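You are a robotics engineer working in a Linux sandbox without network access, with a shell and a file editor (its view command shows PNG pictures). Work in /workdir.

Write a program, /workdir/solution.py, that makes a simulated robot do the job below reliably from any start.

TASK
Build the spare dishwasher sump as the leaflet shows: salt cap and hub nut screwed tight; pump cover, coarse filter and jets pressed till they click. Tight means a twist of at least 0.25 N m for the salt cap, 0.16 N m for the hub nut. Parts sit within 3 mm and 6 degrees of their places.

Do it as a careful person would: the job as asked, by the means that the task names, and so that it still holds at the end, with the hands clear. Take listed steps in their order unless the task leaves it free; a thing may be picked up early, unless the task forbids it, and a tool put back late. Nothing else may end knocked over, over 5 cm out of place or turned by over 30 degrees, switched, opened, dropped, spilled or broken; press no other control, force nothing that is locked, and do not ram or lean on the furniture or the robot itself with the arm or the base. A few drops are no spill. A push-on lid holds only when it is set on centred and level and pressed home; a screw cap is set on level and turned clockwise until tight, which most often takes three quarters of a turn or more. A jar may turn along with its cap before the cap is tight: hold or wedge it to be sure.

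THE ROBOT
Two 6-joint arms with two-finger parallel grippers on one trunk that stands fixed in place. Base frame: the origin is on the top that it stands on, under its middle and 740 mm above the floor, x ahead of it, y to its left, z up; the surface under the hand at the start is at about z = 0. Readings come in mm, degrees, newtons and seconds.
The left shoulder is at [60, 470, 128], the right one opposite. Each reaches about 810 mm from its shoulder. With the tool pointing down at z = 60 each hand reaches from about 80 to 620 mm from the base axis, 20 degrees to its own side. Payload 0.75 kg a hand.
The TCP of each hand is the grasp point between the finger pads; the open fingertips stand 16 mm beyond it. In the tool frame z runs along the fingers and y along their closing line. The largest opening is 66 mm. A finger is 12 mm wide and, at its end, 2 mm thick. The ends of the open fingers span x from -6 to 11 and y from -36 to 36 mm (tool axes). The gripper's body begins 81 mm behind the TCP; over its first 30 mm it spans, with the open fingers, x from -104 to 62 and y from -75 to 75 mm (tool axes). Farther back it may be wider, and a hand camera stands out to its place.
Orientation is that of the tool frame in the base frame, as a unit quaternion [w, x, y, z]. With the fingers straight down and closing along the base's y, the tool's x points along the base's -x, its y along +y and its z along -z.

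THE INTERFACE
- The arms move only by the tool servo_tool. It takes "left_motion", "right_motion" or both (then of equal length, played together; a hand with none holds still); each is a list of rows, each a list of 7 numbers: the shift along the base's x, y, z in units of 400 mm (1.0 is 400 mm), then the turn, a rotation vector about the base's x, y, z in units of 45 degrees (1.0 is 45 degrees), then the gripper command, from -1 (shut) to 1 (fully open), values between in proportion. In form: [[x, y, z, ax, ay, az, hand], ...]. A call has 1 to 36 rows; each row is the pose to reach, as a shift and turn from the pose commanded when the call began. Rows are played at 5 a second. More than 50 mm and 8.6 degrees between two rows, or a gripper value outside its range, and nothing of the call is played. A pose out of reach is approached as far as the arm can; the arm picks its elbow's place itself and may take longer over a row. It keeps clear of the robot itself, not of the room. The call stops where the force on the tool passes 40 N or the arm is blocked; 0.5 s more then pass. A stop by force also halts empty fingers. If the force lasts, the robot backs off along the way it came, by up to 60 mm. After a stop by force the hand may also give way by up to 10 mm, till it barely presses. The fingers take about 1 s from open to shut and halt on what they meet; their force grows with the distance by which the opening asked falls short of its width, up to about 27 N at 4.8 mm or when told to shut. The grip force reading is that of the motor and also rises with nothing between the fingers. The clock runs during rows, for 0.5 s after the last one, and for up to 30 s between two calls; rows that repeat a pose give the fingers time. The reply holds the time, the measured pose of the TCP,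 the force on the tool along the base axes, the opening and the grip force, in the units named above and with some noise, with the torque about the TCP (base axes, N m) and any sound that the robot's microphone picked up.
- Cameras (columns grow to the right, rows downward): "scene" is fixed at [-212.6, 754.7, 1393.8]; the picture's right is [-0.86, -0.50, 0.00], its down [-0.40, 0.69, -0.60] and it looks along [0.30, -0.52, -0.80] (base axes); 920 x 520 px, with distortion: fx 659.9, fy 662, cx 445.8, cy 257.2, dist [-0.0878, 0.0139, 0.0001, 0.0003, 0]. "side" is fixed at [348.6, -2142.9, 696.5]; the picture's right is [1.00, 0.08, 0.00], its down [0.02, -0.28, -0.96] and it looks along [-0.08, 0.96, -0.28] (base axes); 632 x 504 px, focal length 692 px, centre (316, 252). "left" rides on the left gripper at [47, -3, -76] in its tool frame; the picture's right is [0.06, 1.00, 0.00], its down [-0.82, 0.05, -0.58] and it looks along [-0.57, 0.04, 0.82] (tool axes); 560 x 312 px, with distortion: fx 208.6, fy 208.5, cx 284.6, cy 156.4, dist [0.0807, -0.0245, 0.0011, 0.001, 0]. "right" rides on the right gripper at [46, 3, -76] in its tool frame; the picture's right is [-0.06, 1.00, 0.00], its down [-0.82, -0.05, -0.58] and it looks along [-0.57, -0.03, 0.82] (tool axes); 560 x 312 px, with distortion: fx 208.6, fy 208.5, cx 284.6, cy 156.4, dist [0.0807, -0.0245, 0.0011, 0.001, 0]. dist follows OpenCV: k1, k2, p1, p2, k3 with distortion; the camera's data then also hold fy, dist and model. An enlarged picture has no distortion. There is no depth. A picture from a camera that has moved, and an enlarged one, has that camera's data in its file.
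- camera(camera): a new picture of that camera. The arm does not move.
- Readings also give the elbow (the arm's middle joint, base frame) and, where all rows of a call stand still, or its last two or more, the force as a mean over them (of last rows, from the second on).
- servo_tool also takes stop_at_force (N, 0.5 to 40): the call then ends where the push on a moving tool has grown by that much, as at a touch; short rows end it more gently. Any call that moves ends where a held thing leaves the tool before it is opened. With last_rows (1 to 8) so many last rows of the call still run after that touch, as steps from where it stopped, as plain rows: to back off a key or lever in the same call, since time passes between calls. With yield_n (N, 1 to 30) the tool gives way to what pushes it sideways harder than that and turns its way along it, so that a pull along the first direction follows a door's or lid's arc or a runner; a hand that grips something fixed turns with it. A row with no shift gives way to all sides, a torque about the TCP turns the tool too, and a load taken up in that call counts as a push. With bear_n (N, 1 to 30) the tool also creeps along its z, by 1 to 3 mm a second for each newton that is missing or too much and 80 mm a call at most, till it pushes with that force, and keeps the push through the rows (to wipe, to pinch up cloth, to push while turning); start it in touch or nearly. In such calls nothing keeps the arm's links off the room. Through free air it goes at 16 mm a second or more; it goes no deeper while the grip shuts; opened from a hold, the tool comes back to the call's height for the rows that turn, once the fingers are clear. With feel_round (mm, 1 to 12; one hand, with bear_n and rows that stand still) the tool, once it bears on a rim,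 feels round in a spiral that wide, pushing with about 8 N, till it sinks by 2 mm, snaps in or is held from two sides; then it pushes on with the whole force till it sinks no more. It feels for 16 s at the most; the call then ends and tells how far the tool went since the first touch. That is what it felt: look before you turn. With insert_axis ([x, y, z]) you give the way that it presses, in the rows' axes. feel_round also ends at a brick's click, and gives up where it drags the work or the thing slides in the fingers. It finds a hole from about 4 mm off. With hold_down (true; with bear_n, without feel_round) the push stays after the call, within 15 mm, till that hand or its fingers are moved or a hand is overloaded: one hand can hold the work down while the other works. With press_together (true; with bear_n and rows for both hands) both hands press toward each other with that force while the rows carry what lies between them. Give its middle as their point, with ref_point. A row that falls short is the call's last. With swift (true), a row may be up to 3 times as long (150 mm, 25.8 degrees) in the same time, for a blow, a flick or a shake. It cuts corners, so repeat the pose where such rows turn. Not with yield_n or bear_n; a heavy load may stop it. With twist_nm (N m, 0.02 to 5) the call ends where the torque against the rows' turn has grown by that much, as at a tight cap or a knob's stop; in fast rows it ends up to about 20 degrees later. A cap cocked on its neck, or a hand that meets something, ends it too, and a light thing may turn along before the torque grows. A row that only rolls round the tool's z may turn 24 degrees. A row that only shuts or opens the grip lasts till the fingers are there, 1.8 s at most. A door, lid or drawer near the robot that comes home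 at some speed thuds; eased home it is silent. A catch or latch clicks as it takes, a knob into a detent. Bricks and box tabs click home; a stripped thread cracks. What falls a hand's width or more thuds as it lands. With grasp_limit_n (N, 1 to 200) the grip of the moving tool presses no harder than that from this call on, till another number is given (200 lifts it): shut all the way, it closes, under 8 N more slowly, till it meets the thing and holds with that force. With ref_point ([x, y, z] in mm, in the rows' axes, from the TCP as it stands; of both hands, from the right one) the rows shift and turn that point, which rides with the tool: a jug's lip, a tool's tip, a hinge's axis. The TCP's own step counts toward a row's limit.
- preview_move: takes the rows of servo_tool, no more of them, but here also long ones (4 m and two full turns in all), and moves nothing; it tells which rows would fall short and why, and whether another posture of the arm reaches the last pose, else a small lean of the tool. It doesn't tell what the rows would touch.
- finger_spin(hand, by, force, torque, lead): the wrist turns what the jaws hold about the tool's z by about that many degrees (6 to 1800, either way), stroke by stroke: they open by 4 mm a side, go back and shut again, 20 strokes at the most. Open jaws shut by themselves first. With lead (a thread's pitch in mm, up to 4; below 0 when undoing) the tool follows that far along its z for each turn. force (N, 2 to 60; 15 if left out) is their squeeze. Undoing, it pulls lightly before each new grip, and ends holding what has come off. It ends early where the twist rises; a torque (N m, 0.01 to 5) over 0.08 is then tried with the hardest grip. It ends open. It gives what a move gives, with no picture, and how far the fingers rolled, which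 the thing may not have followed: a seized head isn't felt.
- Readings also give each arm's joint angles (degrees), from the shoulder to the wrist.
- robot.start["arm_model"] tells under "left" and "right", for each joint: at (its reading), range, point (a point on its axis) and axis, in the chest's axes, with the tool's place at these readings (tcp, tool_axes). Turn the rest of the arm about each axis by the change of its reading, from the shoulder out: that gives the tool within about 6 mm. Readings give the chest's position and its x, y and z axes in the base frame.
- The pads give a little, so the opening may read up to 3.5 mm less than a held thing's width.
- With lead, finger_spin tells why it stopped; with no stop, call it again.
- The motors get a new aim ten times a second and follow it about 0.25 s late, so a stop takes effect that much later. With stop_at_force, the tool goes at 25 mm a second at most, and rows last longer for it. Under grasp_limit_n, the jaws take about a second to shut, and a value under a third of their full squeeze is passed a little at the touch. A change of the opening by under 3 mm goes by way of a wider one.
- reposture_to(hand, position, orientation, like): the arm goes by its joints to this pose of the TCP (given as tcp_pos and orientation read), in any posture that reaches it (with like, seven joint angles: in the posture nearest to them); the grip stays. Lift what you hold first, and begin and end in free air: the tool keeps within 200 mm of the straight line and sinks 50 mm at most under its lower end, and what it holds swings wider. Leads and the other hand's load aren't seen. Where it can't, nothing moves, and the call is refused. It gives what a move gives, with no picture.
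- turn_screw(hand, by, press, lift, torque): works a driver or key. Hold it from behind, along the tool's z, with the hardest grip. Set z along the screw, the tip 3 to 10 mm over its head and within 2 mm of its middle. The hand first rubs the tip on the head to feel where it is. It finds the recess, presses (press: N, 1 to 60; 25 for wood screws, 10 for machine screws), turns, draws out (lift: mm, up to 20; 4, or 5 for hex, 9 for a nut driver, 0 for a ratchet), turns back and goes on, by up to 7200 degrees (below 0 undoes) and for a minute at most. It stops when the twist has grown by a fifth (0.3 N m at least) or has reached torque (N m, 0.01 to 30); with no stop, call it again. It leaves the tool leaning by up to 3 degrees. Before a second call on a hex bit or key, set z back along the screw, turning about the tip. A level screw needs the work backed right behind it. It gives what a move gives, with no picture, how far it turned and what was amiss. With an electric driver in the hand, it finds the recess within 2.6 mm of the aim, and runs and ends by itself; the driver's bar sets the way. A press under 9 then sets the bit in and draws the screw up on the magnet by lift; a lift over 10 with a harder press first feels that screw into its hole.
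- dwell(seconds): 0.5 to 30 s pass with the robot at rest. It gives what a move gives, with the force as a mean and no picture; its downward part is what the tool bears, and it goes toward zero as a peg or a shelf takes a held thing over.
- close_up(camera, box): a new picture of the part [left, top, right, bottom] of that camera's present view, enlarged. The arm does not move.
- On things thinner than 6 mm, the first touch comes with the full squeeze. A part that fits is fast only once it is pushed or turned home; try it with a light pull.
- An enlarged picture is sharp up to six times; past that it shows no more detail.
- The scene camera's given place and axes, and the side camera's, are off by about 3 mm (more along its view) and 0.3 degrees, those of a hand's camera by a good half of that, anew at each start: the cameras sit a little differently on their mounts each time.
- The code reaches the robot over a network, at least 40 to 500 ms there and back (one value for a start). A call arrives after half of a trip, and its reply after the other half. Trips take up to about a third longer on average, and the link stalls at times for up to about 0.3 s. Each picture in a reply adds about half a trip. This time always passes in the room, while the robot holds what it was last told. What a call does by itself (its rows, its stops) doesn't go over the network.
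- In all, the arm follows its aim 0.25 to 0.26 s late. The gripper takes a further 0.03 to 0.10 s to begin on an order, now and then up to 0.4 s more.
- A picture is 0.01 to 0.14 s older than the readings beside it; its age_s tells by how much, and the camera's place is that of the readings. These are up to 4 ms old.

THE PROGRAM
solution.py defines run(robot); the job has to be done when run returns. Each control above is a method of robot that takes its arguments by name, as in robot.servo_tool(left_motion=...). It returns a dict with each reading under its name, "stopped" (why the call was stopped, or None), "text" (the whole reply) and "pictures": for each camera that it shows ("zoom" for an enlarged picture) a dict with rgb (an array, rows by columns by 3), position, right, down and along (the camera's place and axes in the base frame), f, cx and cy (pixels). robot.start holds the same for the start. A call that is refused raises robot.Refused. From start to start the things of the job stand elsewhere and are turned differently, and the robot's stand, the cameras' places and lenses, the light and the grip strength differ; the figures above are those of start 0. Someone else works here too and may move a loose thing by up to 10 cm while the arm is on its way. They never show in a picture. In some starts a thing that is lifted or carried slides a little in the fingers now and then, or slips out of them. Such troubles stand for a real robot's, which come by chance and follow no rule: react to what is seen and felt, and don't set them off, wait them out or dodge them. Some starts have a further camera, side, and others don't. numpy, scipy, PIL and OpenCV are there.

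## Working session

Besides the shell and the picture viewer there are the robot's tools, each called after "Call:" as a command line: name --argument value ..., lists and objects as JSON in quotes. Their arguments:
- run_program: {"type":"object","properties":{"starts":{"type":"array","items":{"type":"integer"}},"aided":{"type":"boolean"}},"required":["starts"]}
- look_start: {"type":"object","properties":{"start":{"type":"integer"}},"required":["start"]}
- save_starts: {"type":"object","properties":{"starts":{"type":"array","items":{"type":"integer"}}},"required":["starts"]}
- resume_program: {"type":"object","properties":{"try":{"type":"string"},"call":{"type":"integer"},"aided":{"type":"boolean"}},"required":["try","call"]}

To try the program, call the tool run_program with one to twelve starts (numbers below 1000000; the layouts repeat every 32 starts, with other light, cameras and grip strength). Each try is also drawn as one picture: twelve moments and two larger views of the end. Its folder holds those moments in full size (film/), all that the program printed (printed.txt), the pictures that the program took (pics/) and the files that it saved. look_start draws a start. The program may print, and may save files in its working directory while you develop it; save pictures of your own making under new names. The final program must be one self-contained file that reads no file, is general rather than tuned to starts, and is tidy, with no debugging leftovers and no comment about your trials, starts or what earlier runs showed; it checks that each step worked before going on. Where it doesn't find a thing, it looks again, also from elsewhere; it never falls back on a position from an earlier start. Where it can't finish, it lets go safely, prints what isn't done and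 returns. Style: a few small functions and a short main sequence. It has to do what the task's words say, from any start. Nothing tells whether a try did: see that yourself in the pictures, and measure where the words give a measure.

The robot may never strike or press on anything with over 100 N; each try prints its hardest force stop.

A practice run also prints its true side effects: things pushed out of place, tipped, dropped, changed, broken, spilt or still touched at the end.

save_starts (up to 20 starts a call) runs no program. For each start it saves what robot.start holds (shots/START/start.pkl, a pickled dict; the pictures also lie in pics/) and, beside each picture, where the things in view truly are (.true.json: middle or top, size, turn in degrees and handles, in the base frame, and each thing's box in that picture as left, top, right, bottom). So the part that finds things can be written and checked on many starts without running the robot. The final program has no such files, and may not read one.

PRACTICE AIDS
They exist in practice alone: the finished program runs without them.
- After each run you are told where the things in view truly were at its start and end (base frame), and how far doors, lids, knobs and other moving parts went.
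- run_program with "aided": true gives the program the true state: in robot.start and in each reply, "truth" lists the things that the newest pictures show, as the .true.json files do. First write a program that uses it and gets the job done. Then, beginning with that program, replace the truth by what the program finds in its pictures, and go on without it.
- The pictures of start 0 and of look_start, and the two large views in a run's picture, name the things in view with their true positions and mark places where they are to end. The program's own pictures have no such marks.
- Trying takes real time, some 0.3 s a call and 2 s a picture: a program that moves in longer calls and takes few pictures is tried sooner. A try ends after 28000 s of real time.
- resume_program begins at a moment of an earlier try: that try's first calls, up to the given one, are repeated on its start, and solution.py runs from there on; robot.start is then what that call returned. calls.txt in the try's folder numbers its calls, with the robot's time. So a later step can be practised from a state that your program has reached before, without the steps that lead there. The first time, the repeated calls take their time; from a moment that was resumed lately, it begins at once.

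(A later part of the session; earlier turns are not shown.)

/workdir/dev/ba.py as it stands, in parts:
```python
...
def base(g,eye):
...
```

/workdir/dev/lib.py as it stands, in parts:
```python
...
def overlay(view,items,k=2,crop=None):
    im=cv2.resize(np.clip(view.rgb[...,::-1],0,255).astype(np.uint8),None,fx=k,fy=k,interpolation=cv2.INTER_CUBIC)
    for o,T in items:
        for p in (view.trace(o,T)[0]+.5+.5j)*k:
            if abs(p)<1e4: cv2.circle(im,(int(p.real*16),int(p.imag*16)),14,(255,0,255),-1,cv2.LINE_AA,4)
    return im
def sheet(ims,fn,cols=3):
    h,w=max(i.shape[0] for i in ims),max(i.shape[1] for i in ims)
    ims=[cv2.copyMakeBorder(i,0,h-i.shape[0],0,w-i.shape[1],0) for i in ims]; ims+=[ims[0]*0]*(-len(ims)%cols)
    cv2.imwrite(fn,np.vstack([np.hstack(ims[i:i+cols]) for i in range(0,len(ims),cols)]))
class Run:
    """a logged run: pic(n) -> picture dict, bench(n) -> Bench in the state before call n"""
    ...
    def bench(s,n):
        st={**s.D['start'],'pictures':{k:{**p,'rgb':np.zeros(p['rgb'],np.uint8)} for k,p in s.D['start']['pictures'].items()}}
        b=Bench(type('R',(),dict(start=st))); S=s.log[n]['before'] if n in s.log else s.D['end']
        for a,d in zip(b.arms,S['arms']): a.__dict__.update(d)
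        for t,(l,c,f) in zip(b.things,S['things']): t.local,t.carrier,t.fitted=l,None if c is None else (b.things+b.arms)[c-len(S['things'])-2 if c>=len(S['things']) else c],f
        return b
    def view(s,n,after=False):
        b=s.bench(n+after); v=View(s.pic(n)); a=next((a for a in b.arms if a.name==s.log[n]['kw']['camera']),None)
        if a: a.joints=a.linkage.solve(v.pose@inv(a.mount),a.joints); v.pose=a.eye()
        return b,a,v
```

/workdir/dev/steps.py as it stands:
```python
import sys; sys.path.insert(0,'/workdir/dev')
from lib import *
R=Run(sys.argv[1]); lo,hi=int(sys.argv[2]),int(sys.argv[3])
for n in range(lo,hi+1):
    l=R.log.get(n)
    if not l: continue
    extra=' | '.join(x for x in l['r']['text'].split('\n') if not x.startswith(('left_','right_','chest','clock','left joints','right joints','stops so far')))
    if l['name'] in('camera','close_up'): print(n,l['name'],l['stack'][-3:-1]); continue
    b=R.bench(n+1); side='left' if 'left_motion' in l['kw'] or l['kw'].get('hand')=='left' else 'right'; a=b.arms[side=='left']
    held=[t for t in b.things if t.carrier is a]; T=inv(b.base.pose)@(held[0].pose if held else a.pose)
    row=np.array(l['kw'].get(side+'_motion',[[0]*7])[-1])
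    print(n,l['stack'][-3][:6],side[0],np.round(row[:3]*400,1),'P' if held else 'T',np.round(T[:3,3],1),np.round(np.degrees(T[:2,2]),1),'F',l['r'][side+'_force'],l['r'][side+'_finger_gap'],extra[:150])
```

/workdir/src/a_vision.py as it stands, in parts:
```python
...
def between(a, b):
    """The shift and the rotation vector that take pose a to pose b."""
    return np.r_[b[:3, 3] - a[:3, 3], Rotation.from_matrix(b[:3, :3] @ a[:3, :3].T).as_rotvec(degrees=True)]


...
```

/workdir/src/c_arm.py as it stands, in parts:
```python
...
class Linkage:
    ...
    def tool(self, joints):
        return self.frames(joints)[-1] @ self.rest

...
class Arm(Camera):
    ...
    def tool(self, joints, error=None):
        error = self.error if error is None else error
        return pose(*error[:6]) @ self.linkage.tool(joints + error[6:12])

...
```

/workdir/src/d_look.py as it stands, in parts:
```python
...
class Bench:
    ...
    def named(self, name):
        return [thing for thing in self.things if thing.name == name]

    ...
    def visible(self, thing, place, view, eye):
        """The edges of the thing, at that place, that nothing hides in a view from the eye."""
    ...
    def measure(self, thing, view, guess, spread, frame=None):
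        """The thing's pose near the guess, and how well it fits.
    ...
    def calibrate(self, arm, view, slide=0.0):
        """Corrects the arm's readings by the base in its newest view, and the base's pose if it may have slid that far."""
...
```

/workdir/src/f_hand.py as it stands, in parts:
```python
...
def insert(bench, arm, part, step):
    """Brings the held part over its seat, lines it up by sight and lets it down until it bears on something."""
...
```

View /workdir/tmp/b.png

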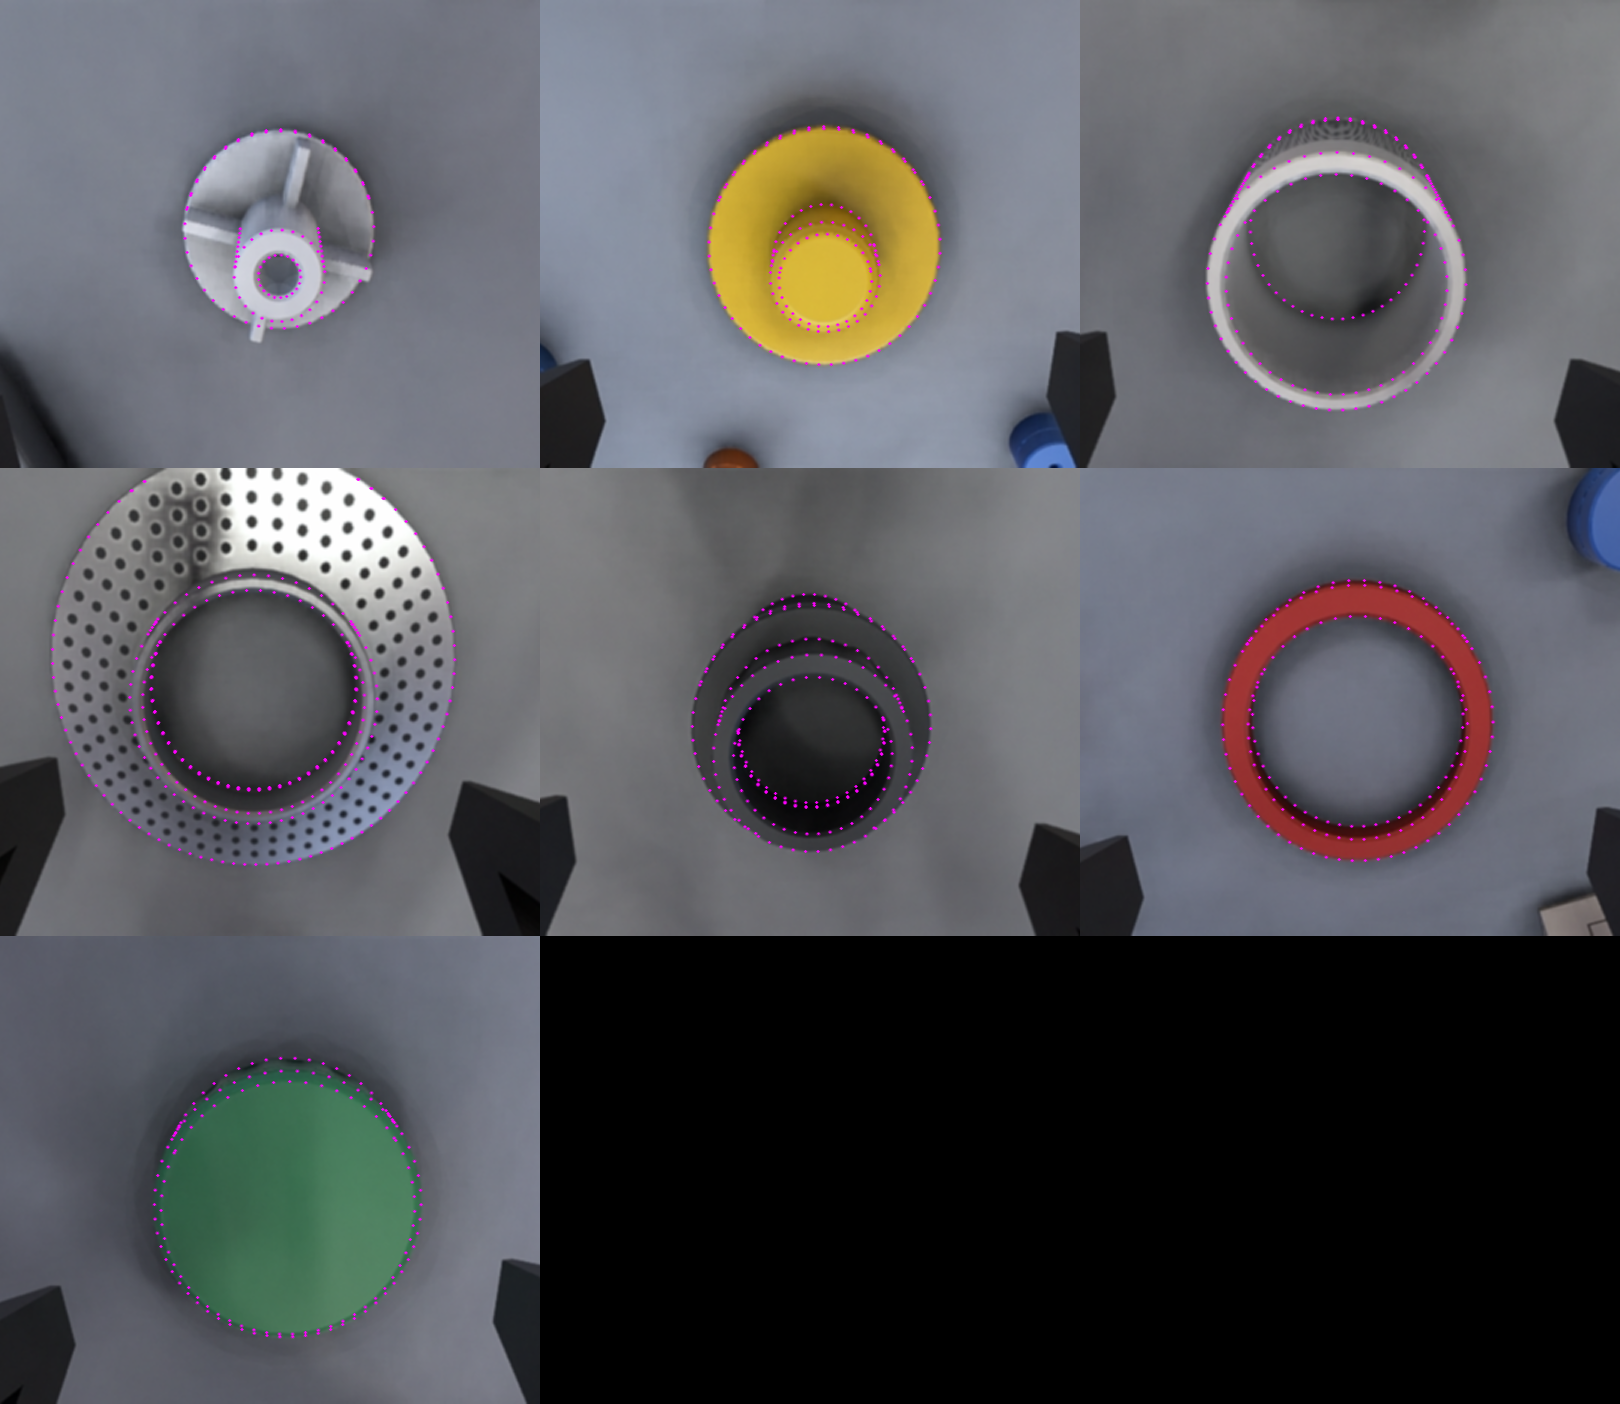

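View /workdir/tmp/a.png

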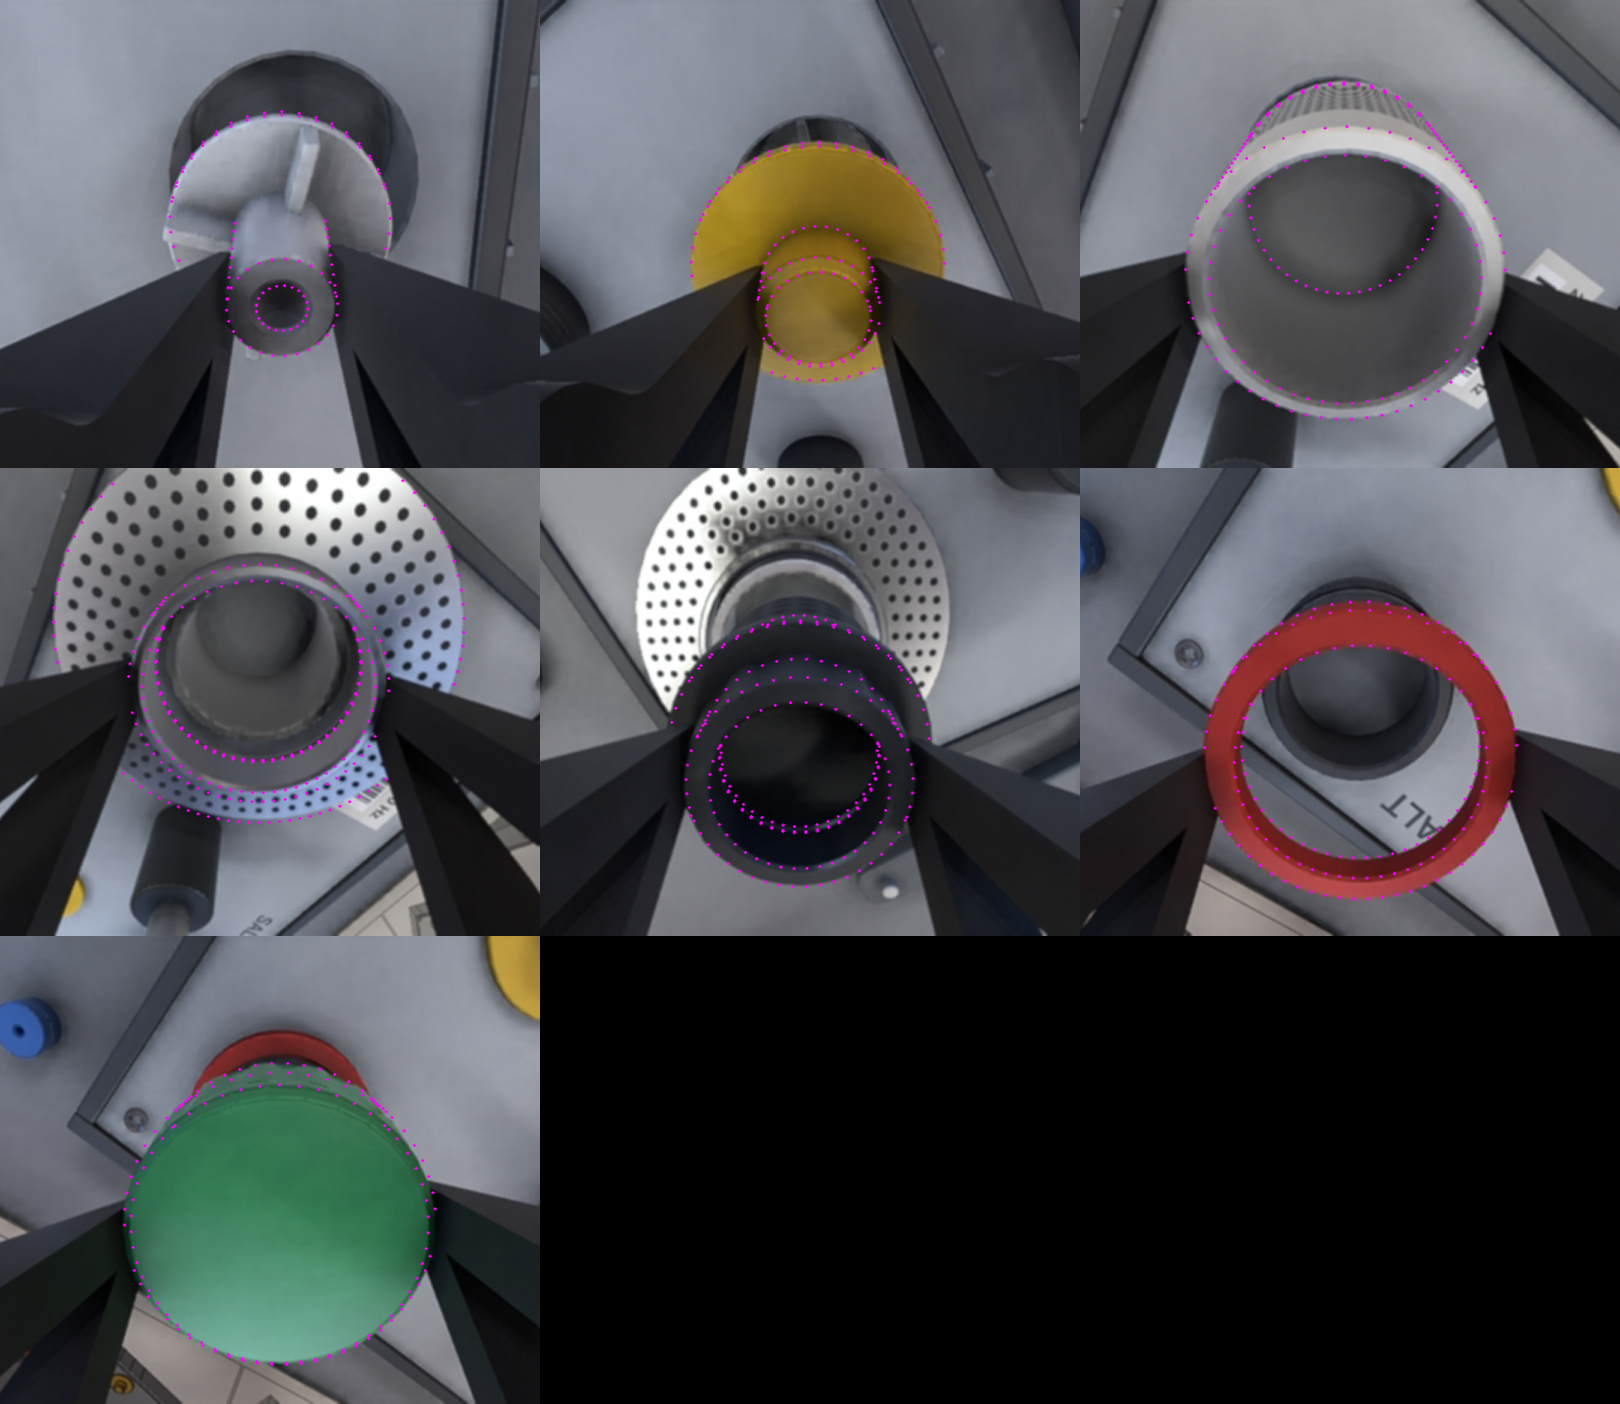

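```bash
cd /workdir && cat > tmp/dbg.py <<'E'
import sys; sys.path.insert(0,'/workdir/dev')
from lib import *
R=Run('015'); n=254
b,a,v=R.view(n,True); b0=R.bench(n); part=b.named('coarse filter')[0]; P1=part.pose; part.local=b0.named('coarse filter')[0].local; P0=part.pose
v.rgb=255*(v.rgb/255)**.45*1.3
ims=[overlay(v,[(b.visible(part,P,v,v.pose),inv(v.pose)@P)],3)[200:900,450:1230] for P in (P0,P1)]
b,a,v=R.view(237); part=b.named('coarse filter')[0]; P,q=b.measure(part,v,part.pose,(4,4,.5,0,0,0));v.rgb=255*(v.rgb/255)**.45*1.3
ims.append(overlay(v,[(b.visible(part,P,v,v.pose),inv(v.pose)@P)],3)[150:850,450:1230])
b,a,v=R.view(276); part=b.named('coarse filter')[0]; P=part.pose;v.rgb=255*(v.rgb/255)**.45*1.3
ims.append(overlay(v,[(b.visible(part,P,v,v.pose),inv(v.pose)@P)],3)[150:850,450:1230])
sheet(ims,'tmp/a.png',2)
E
python tmp/dbg.py; python dev/steps.py 015 238 275 | cut -c1-130
```

```text
238 pick l [0. 0. 0.] T [-173.   319.4  126.1] [ 0.2 -0.8] F [0.7, -0.8, 4.6] 53.8 
239 pick l [  2.6  -4.5 -31.1] T [-170.8  316.5   96.2] [0.1 0. ] F [0.3, -0.2, 5.3] 53.8 
240 lower l [ 0.8 -1.2 -9. ] T [-169.8  315.    87.8] [ 0.2 -0. ] F [0.3, -1.1, 4.7] 53.8 
241 lower l [-0.1  0.4 -7.8] T [-169.5  314.5   80.7] [-0.   0.1] F [-0.5, -0.8, 5.7] 53.8 
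242 lower l [-0.3  1.  -0.7] T [-170.1  315.4   79. ] [0.  0.2] F [-0.2, -1.9, 4.7] 53.8 
243 lower l [ 0.2  0.1 -2.5] T [-169.4  314.6   76.8] [-0.1 -0.1] F [0.9, -1.5, 4.9] 53.8 
244 lower l [-0.3  0.9  0. ] T [-170.2  316.    75.6] [-0.2  0.1] F [1.4, -3.7, 3.6] 53.8 
245 lower l [-0. -0. -3.] T [-169.9  316.1   73.6] [-0.  -0.2] F [0.4, -2.8, 5.4] 53.8 
246 lower l [-0. -0. -3.] T [-169.7  315.3   72.1] [-0.  -0.2] F [0.4, -1.2, 5.2] 53.8 
247 lower l [-0. -0. -3.] T [-169.4  315.4   68.2] [ 0.  -0.3] F [0.5, -0.6, 6.2] 53.8 
248 pick l [0. 0. 0.] P [-168.3  317.8    0. ] [-0. -0.] F [-0.1, 0.6, 2.4] 39.7 
249 pick l [ 0.3  0.4 35. ] P [-171.6  322.8   26.8] [ 1.1 -1.3] F [0.9, -1.9, -6.2] 39.7 
250 travel l [  0.5   0.9 115.3] P [-168.8  320.6  141.1] [ 0.8 -1. ] F [-0.3, -1.7, -6.1] 39.7 
251 travel l [ 110.8 -214.7    1.9] P [-38.6 111.  143.5] [1.7 0. ] F [-10.7, 16.6, -8.8] 39.7 
252 travel l [ 14.6 -27.5 -61.3] P [-21.1  85.8  82.6] [ 0.4 -0.3] F [-3.3, 6.5, 0.3] 39.7 
253 camera ['look_at_seat', 'shoot']
254 close_up ['look_at_seat', 'shoot']
255 lower l [ 0.7 -0.1 -9. ] P [-23.6  86.7  58.7] [ 0.8 -0.8] F [13.2, -24.3, 3.8] 39.7 
256 lower l [ 0. -0. -3.] P [-24.1  86.8  56.4] [ 0.8 -0.8] F [13.2, -24.8, 5.1] 39.7 
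257 lower l [ 0. -0. -3.] P [-24.   87.3  52.3] [ 0.8 -0.8] F [13.4, -23.9, 3.8] 39.7 
258 lower l [ 0. -0. -3.] P [-24.   87.5  50. ] [ 0.7 -0.8] F [13.4, -23.3, 3.0] 39.7 
259 lower l [ 0. -0. -3.] P [-23.8  86.9  49. ] [ 0.6 -0.7] F [12.2, -20.5, 3.7] 39.7 
260 lower l [ 0. -0. -3.] P [-23.5  86.4  47.2] [ 0.6 -0.7] F [10.9, -19.0, 3.1] 39.7 
261 lower l [ 0. -0. -3.] P [-23.9  87.2  42.2] [ 0.6 -0.8] F [10.4, -19.8, 3.0] 39.7 
262 lower l [ 0. -0. -3.] P [-23.7  86.8  40.3] [ 0.6 -0.7] F [11.1, -20.6, 3.1] 39.7 
263 lower l [ 0. -0. -3.] P [-23.6  86.6  38.4] [ 0.6 -0.7] F [10.8, -19.4, 3.0] 39.7 
264 lower l [-0. -0. -3.] P [-23.8  86.5  35.3] [ 0.6 -0.7] F [10.4, -19.0, 2.4] 39.7 
265 lower l [-0. -0. -3.] P [-23.7  86.3  32.6] [ 0.5 -0.5] F [10.8, -17.9, 2.5] 39.7 
266 lower l [-0. -0. -3.] P [-24.   86.8  29.5] [ 0.6 -0.7] F [10.9, -17.8, 2.1] 39.7 
267 lower l [-0. -0. -3.] P [-24.4  87.4  25. ] [ 0.7 -0.7] F [12.0, -18.9, 1.7] 39.7 
268 lower l [-0. -0. -3.] P [-24.4  87.4  22.2] [ 0.6 -0.7] F [11.2, -19.9, 1.7] 39.7 
269 lower l [-0. -0. -3.] P [-24.1  87.   21.2] [ 0.5 -0.5] F [9.3, -16.5, 2.2] 39.7 
270 lower l [-0. -0. -3.] P [-24.5  87.3  18.8] [ 0.5 -0.5] F [7.9, -14.2, 0.8] 39.7 
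271 lower l [-0. -0. -3.] P [-24.2  87.2  14.6] [ 0.4 -0.4] F [10.4, -19.8, 1.7] 39.7 
272 lower l [-0. -0. -3.] P [-24.2  86.9  14.2] [ 0.4 -0.3] F [10.0, -19.7, 3.8] 39.7 
273 lower l [-0. -0. -3.] T [-24.   86.5  81.1] [-0.3 -0.1] F [9.6, -17.9, 4.5] 39.7 heard: snap
274 let_go l [0. 0. 0.] T [-24.1  86.6  81.2] [-0.3 -0.1] F [3.0, -5.4, 0.6] 49.0 
275 let_go l [ 0.   0.3 50. ] T [-24.4  87.3 127.7] [-0.3  0.1] F [-5.1, 8.4, -5.6] 49.0 
```

View /workdir/tmp/a.png

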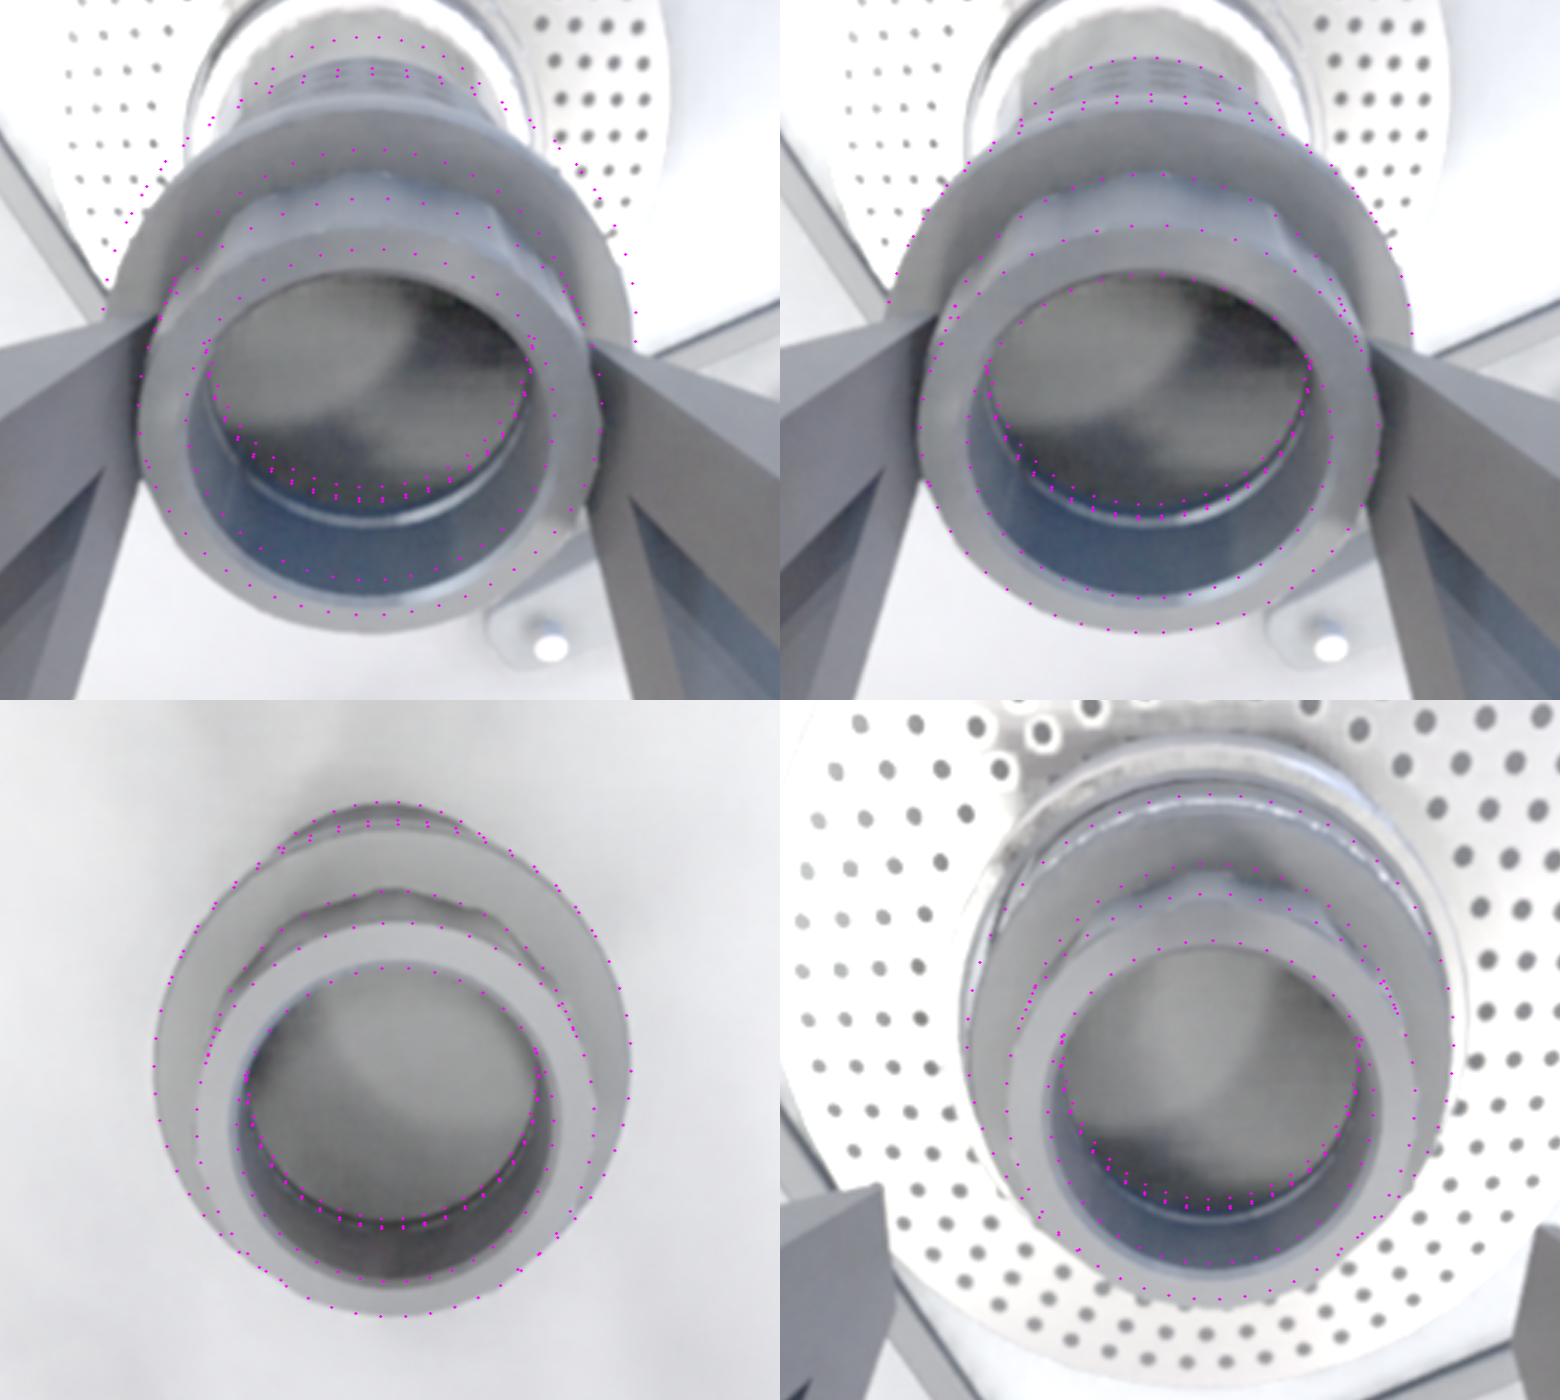

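```bash
cd /workdir && cat > tmp/dbg.py <<'E'
import sys; sys.path.insert(0,'/workdir/dev')
from lib import *
R=Run('015'); B0=R.bench(41).base.pose
for f in R.D['fits']:
    if f['who']=='calibrate':
        n=f['n']; b=R.bench(n+1); a=b.arms[R.log[n]['kw']['camera']=='left']; b0=R.bench(n)
        a0=b0.arms[a.name=='left']
        print(n,a.name,'base',between(B0,b.base.pose)[[0,1,5]],'tool moved',between(a0.tool(a.joints),a.pose),round(f['q'],2))
for n in list(range(250,253))+list(range(255,258))+[273,274,275]:
    r=R.log[n]['r']; print(n,r['left_joint angles'],r['left_torque'],r['clock'])
b,a,v=R.view(276); B=b.base.pose; print(a.pose); b.calibrate(a,v,3); print(between(B,b.base.pose))
E
python tmp/dbg.py;  python dev/steps.py 015 152 173 | cut -c1-130;  python dev/steps.py 015 202 228 | cut -c1-130
```

```text
62 right base [ 0.03 -0.02  0.13] tool moved [-0.    0.03 -0.14 -0.   -0.04  0.01] 0.85
63 right base [-0.05 -0.13  0.1 ] tool moved [ 0.19  0.36 -0.24  0.05 -0.05  0.05] 0.74
112 right base [0.28 0.18 0.  ] tool moved [-0.13 -0.03 -0.47  0.    0.05 -0.02] 0.77
113 right base [0.22 0.2  0.01] tool moved [ 0.05 -0.04 -0.21  0.    0.01 -0.03] 0.85
155 left base [ 0.2   0.86 -0.  ] tool moved [-0.27 -0.43 -0.26 -0.03 -0.13  0.  ] 0.62
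156 left base [0.21 0.83 0.03] tool moved [ 0.04  0.15 -0.25  0.01 -0.   -0.06] 0.65
205 left base [ 0.33  0.84 -0.07] tool moved [ 0.02 -0.05  0.07 -0.04 -0.02  0.  ] 0.7
206 left base [ 0.34  0.79 -0.04] tool moved [-0.01  0.1  -0.07  0.    0.01 -0.05] 0.79
253 left base [1.18 0.51 0.11] tool moved [-0.07  0.03 -0.06  0.01 -0.03  0.  ] 0.82
254 left base [1.21 0.57 0.12] tool moved [-0.04 -0.21 -0.14 -0.04 -0.05 -0.01] 0.83
296 right base [ 0.33  0.59 -0.22] tool moved [ 0.09  0.13  0.13  0.05 -0.01  0.01] 0.76
297 right base [ 0.39  0.57 -0.21] tool moved [-0.16  0.04  0.14 -0.02  0.03  0.  ] 0.68
340 right base [ 0.29  0.47 -0.24] tool moved [ 0.02  0.01  0.01  0.   -0.01  0.  ] 0.83
341 right base [ 0.31  0.46 -0.23] tool moved [-0.    0.04  0.    0.01 -0.01 -0.01] 0.8
250 [59.2, -15.0, 0.0, 109.6, -1.6, 86.0, -59.7] [-0.32, -0.19, -0.01] 379.1
251 [60.1, 38.8, 0.0, 34.1, 0.0, 107.6, -151.5] [-0.25, -0.18, 0.01] 383.1
252 [60.7, 45.1, 0.0, 34.4, -1.4, 100.4, -151.8] [0.24, 0.23, 0.03] 384.5
255 [60.8, 44.8, 0.0, 39.7, -1.4, 96.0, -151.9] [0.28, 0.2, -0.02] 387.5
256 [60.8, 44.6, 0.0, 40.6, -1.4, 95.3, -151.9] [0.27, 0.2, 0.02] 388.6
257 [60.8, 44.3, 0.0, 41.9, -1.4, 94.3, -151.9] [0.26, 0.18, 0.0] 389.8
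273 [60.8, 43.3, 0.0, 51.0, -1.4, 85.2, -151.7] [0.33, 0.21, 0.01] 408.1
274 [60.8, 43.3, 0.0, 51.0, -1.4, 85.2, -151.7] [-0.11, 0.01, 0.02] 409.4
275 [60.8, 43.4, 0.0, 42.1, -1.4, 94.4, -151.7] [-0.35, -0.1, -0.02] 411.6
[[  0.83  -0.56  -0.01 329.55]
 [ -0.56  -0.83   0.01   7.9 ]
 [ -0.01  -0.    -1.   128.13]
 [  0.     0.     0.     1.  ]]
[-0.06 -0.41  0.    0.    0.   -0.03]
152 travel l [ 0.4  0.5 54.4] P [-147.9  227.5   77.7] [ 1.  -1.7] F [1.8, -1.3, -6.1] 50.3 
153 travel l [ 114.1 -151.2    0.3] P [-19.5  82.9  82.6] [-0.3  1. ] F [-10.3, 18.9, -5.0] 50.3 
154 travel l [ -0.1   1.2 -20.6] P [-18.8  84.8  65.3] [-0.3  0.3] F [-0.1, -0.7, 2.4] 50.3 
155 camera ['look_at_seat', 'shoot']
156 close_up ['look_at_seat', 'shoot']
157 lower l [ 0.2 -4.  -9. ] P [-23.   87.3  53.9] [ 0.4 -0.5] F [-8.7, 16.7, -2.2] 50.3 
158 lower l [ 2.5 -2.2 -9. ] P [-19.4  81.9  49.1] [-0.2  0.6] F [1.4, -1.5, 4.2] 50.3 
159 lower l [-0.2  2.6 -5.1] P [-18.7  84.9  42.1] [-0.3 -0.1] F [0.7, -3.4, 2.3] 50.3 
160 lower l [-1.   0.3 -0. ] P [-20.   84.4  41.4] [-0. -0.] F [1.1, -3.3, 3.1] 50.3 
161 lower l [ 0.1  0.6 -0. ] P [-20.4  85.   40.5] [ 0.1 -0.2] F [3.4, -5.4, 3.0] 50.3 
162 lower l [ 0.4  0.1 -2.5] P [-21.1  85.   32.6] [ 0.1 -0.2] F [6.1, -12.4, 2.6] 50.3 
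163 lower l [-0. -0. -3.] P [-21.2  84.9  30.2] [ 0.1 -0.2] F [6.0, -11.2, 2.8] 50.3 
164 lower l [-0. -0. -3.] P [-21.1  85.   27.7] [ 0.1 -0.1] F [5.2, -12.2, 3.4] 50.2 
165 lower l [-0. -0. -3.] P [-21.2  85.   25.5] [ 0.1 -0.1] F [5.5, -11.0, 2.6] 50.2 
166 lower l [-0. -0. -3.] P [-21.4  84.9  22.8] [-0. -0.] F [5.5, -9.9, 3.7] 50.2 
167 lower l [-0. -0. -3.] P [-21.3  84.9  18.2] [-0.1  0. ] F [8.4, -14.9, 2.8] 50.2 
168 lower l [-0. -0. -3.] P [-21.4  84.9  17.4] [-0.1  0. ] F [4.3, -10.5, 1.7] 50.2 
169 lower l [-0. -0. -3.] P [-21.3  85.2  16.1] [-0.1  0. ] F [5.8, -11.1, 4.3] 50.2 
170 lower l [-0. -0. -3.] P [-21.   85.   15.7] [-0.2  0.2] F [2.3, -4.8, 3.6] 50.2 
171 lower l [-0. -0. -3.] P [-21.3  84.9  11.8] [-0.2  0.2] F [3.8, -5.7, 3.5] 50.2 
172 lower l [-0. -0. -3.] P [-21.2  84.9   9.8] [-0.2  0.2] F [6.3, -13.0, 7.0] 50.2 
173 lower l [-0. -0. -3.] T [-17.9  78.4  58.6] [ 0.7 -0.9] F [6.5, -12.7, 11.7] 50.2 
202 travel l [  0.4   1.1 119.9] P [-29.2 303.  141.7] [ 1.4 -0.9] F [1.3, -1.3, -7.4] 57.9 
203 travel l [  -8.2 -219.1    1.4] P [-19.   83.5 147.1] [-1.3  0.1] F [-10.3, 16.5, -6.2] 57.9 
204 travel l [ -0.2   1.3 -65.2] P [-21.5  85.5  67.4] [ 0.4 -1.6] F [13.3, -23.7, 1.2] 57.9 
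205 camera ['look_at_seat', 'shoot']
206 close_up ['look_at_seat', 'shoot']
207 lower l [ 0.  -0.2 -4.9] P [-21.   84.9  65. ] [ 0.  -0.2] F [12.2, -23.0, 1.2] 57.9 
208 lower l [ 1.   0.1 -1. ] P [-19.4  84.6  63.8] [-0.   0.2] F [13.2, -23.5, 0.3] 57.9 
209 lower l [-0.6  0.4  0. ] P [-19.8  85.4  63.4] [0.1 0.2] F [7.5, -13.0, -1.9] 57.9 
210 lower l [-0.2 -0.5 -2.5] P [-19.8  85.4  63.7] [0.1 0.2] F [4.4, -8.4, -1.6] 57.9 
211 lower l [-0.2 -0.5 -2.5] P [-19.6  85.4  64.8] [-0.   0.2] F [-4.5, 7.8, -4.4] 57.9 
212 lower l [-0.4 -0.4 -0.8] P [-18.9  85.8  65.1] [-0.3 -0. ] F [-1.6, 4.6, -2.6] 57.9 
213 lower l [-1.1 -0.7 -1.2] P [-20.   84.4  68.3] [-0.2  0.2] F [-2.7, 5.2, -1.3] 57.9 
214 lower l [ 0.1  0.6 -4.4] P [-19.7  84.1  65.1] [-0.2  0.3] F [6.1, -8.4, 3.4] 57.9 
215 lower l [-0.1  0.8 -1.2] P [-20.1  84.4  65. ] [-0.1  0.3] F [-5.2, 8.9, -2.6] 57.9 
216 lower l [ 0.2  0.4 -2.5] P [-20.7  85.6  63.1] [ 0.1 -0.2] F [-9.9, 17.3, -3.1] 57.9 
217 lower l [ 0.6 -0.5  0. ] P [-20.1  84.5  62.8] [-0. -0.] F [5.3, -7.9, 2.6] 57.9 
218 lower l [ 0.2  0.4 -2.5] P [-20.2  84.5  62. ] [-0. -0.] F [0.8, -0.2, 2.2] 57.9 
219 lower l [ 0.3  0.4 -2.5] P [-20.   84.5  60.5] [-0.1  0. ] F [2.9, -3.9, 3.7] 57.9 
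220 lower l [ 0.1  0.5 -2.5] P [-20.1  85.6  55.2] [0.3 0.2] F [5.1, -8.3, 2.4] 57.9 
221 lower l [-0. -0. -3.] P [-20.2  85.6  52.3] [0.3 0.2] F [-1.5, 2.3, 1.2] 57.9 
222 lower l [-0. -0. -3.] P [-20.3  85.4  51.8] [0.3 0.2] F [2.7, -5.4, 3.3] 57.9 
223 lower l [-0. -0. -3.] P [-20.   85.6  49.1] [0.2 0.2] F [2.7, -4.8, 3.6] 57.9 
224 lower l [-0. -0. -3.] P [-20.2  85.2  47. ] [0.2 0.2] F [1.9, -3.9, 3.5] 57.9 
225 lower l [-0. -0. -3.] P [-20.   85.1  44.9] [0.2 0.4] F [1.4, -3.2, 3.3] 57.9 
226 lower l [-0. -0. -3.] P [-19.9  84.9  42.4] [0.2 0.4] F [1.3, -2.3, 4.0] 57.9 
227 lower l [-0. -0. -3.] P [-19.4  84.5  41.5] [-0.1  0.5] F [0.8, -1.6, 6.9] 57.9 
228 lower l [-0. -0. -3.] T [-18.5  82.6  60.7] [-0.1 -0.9] F [5.6, -9.0, 13.1] 57.9 
```

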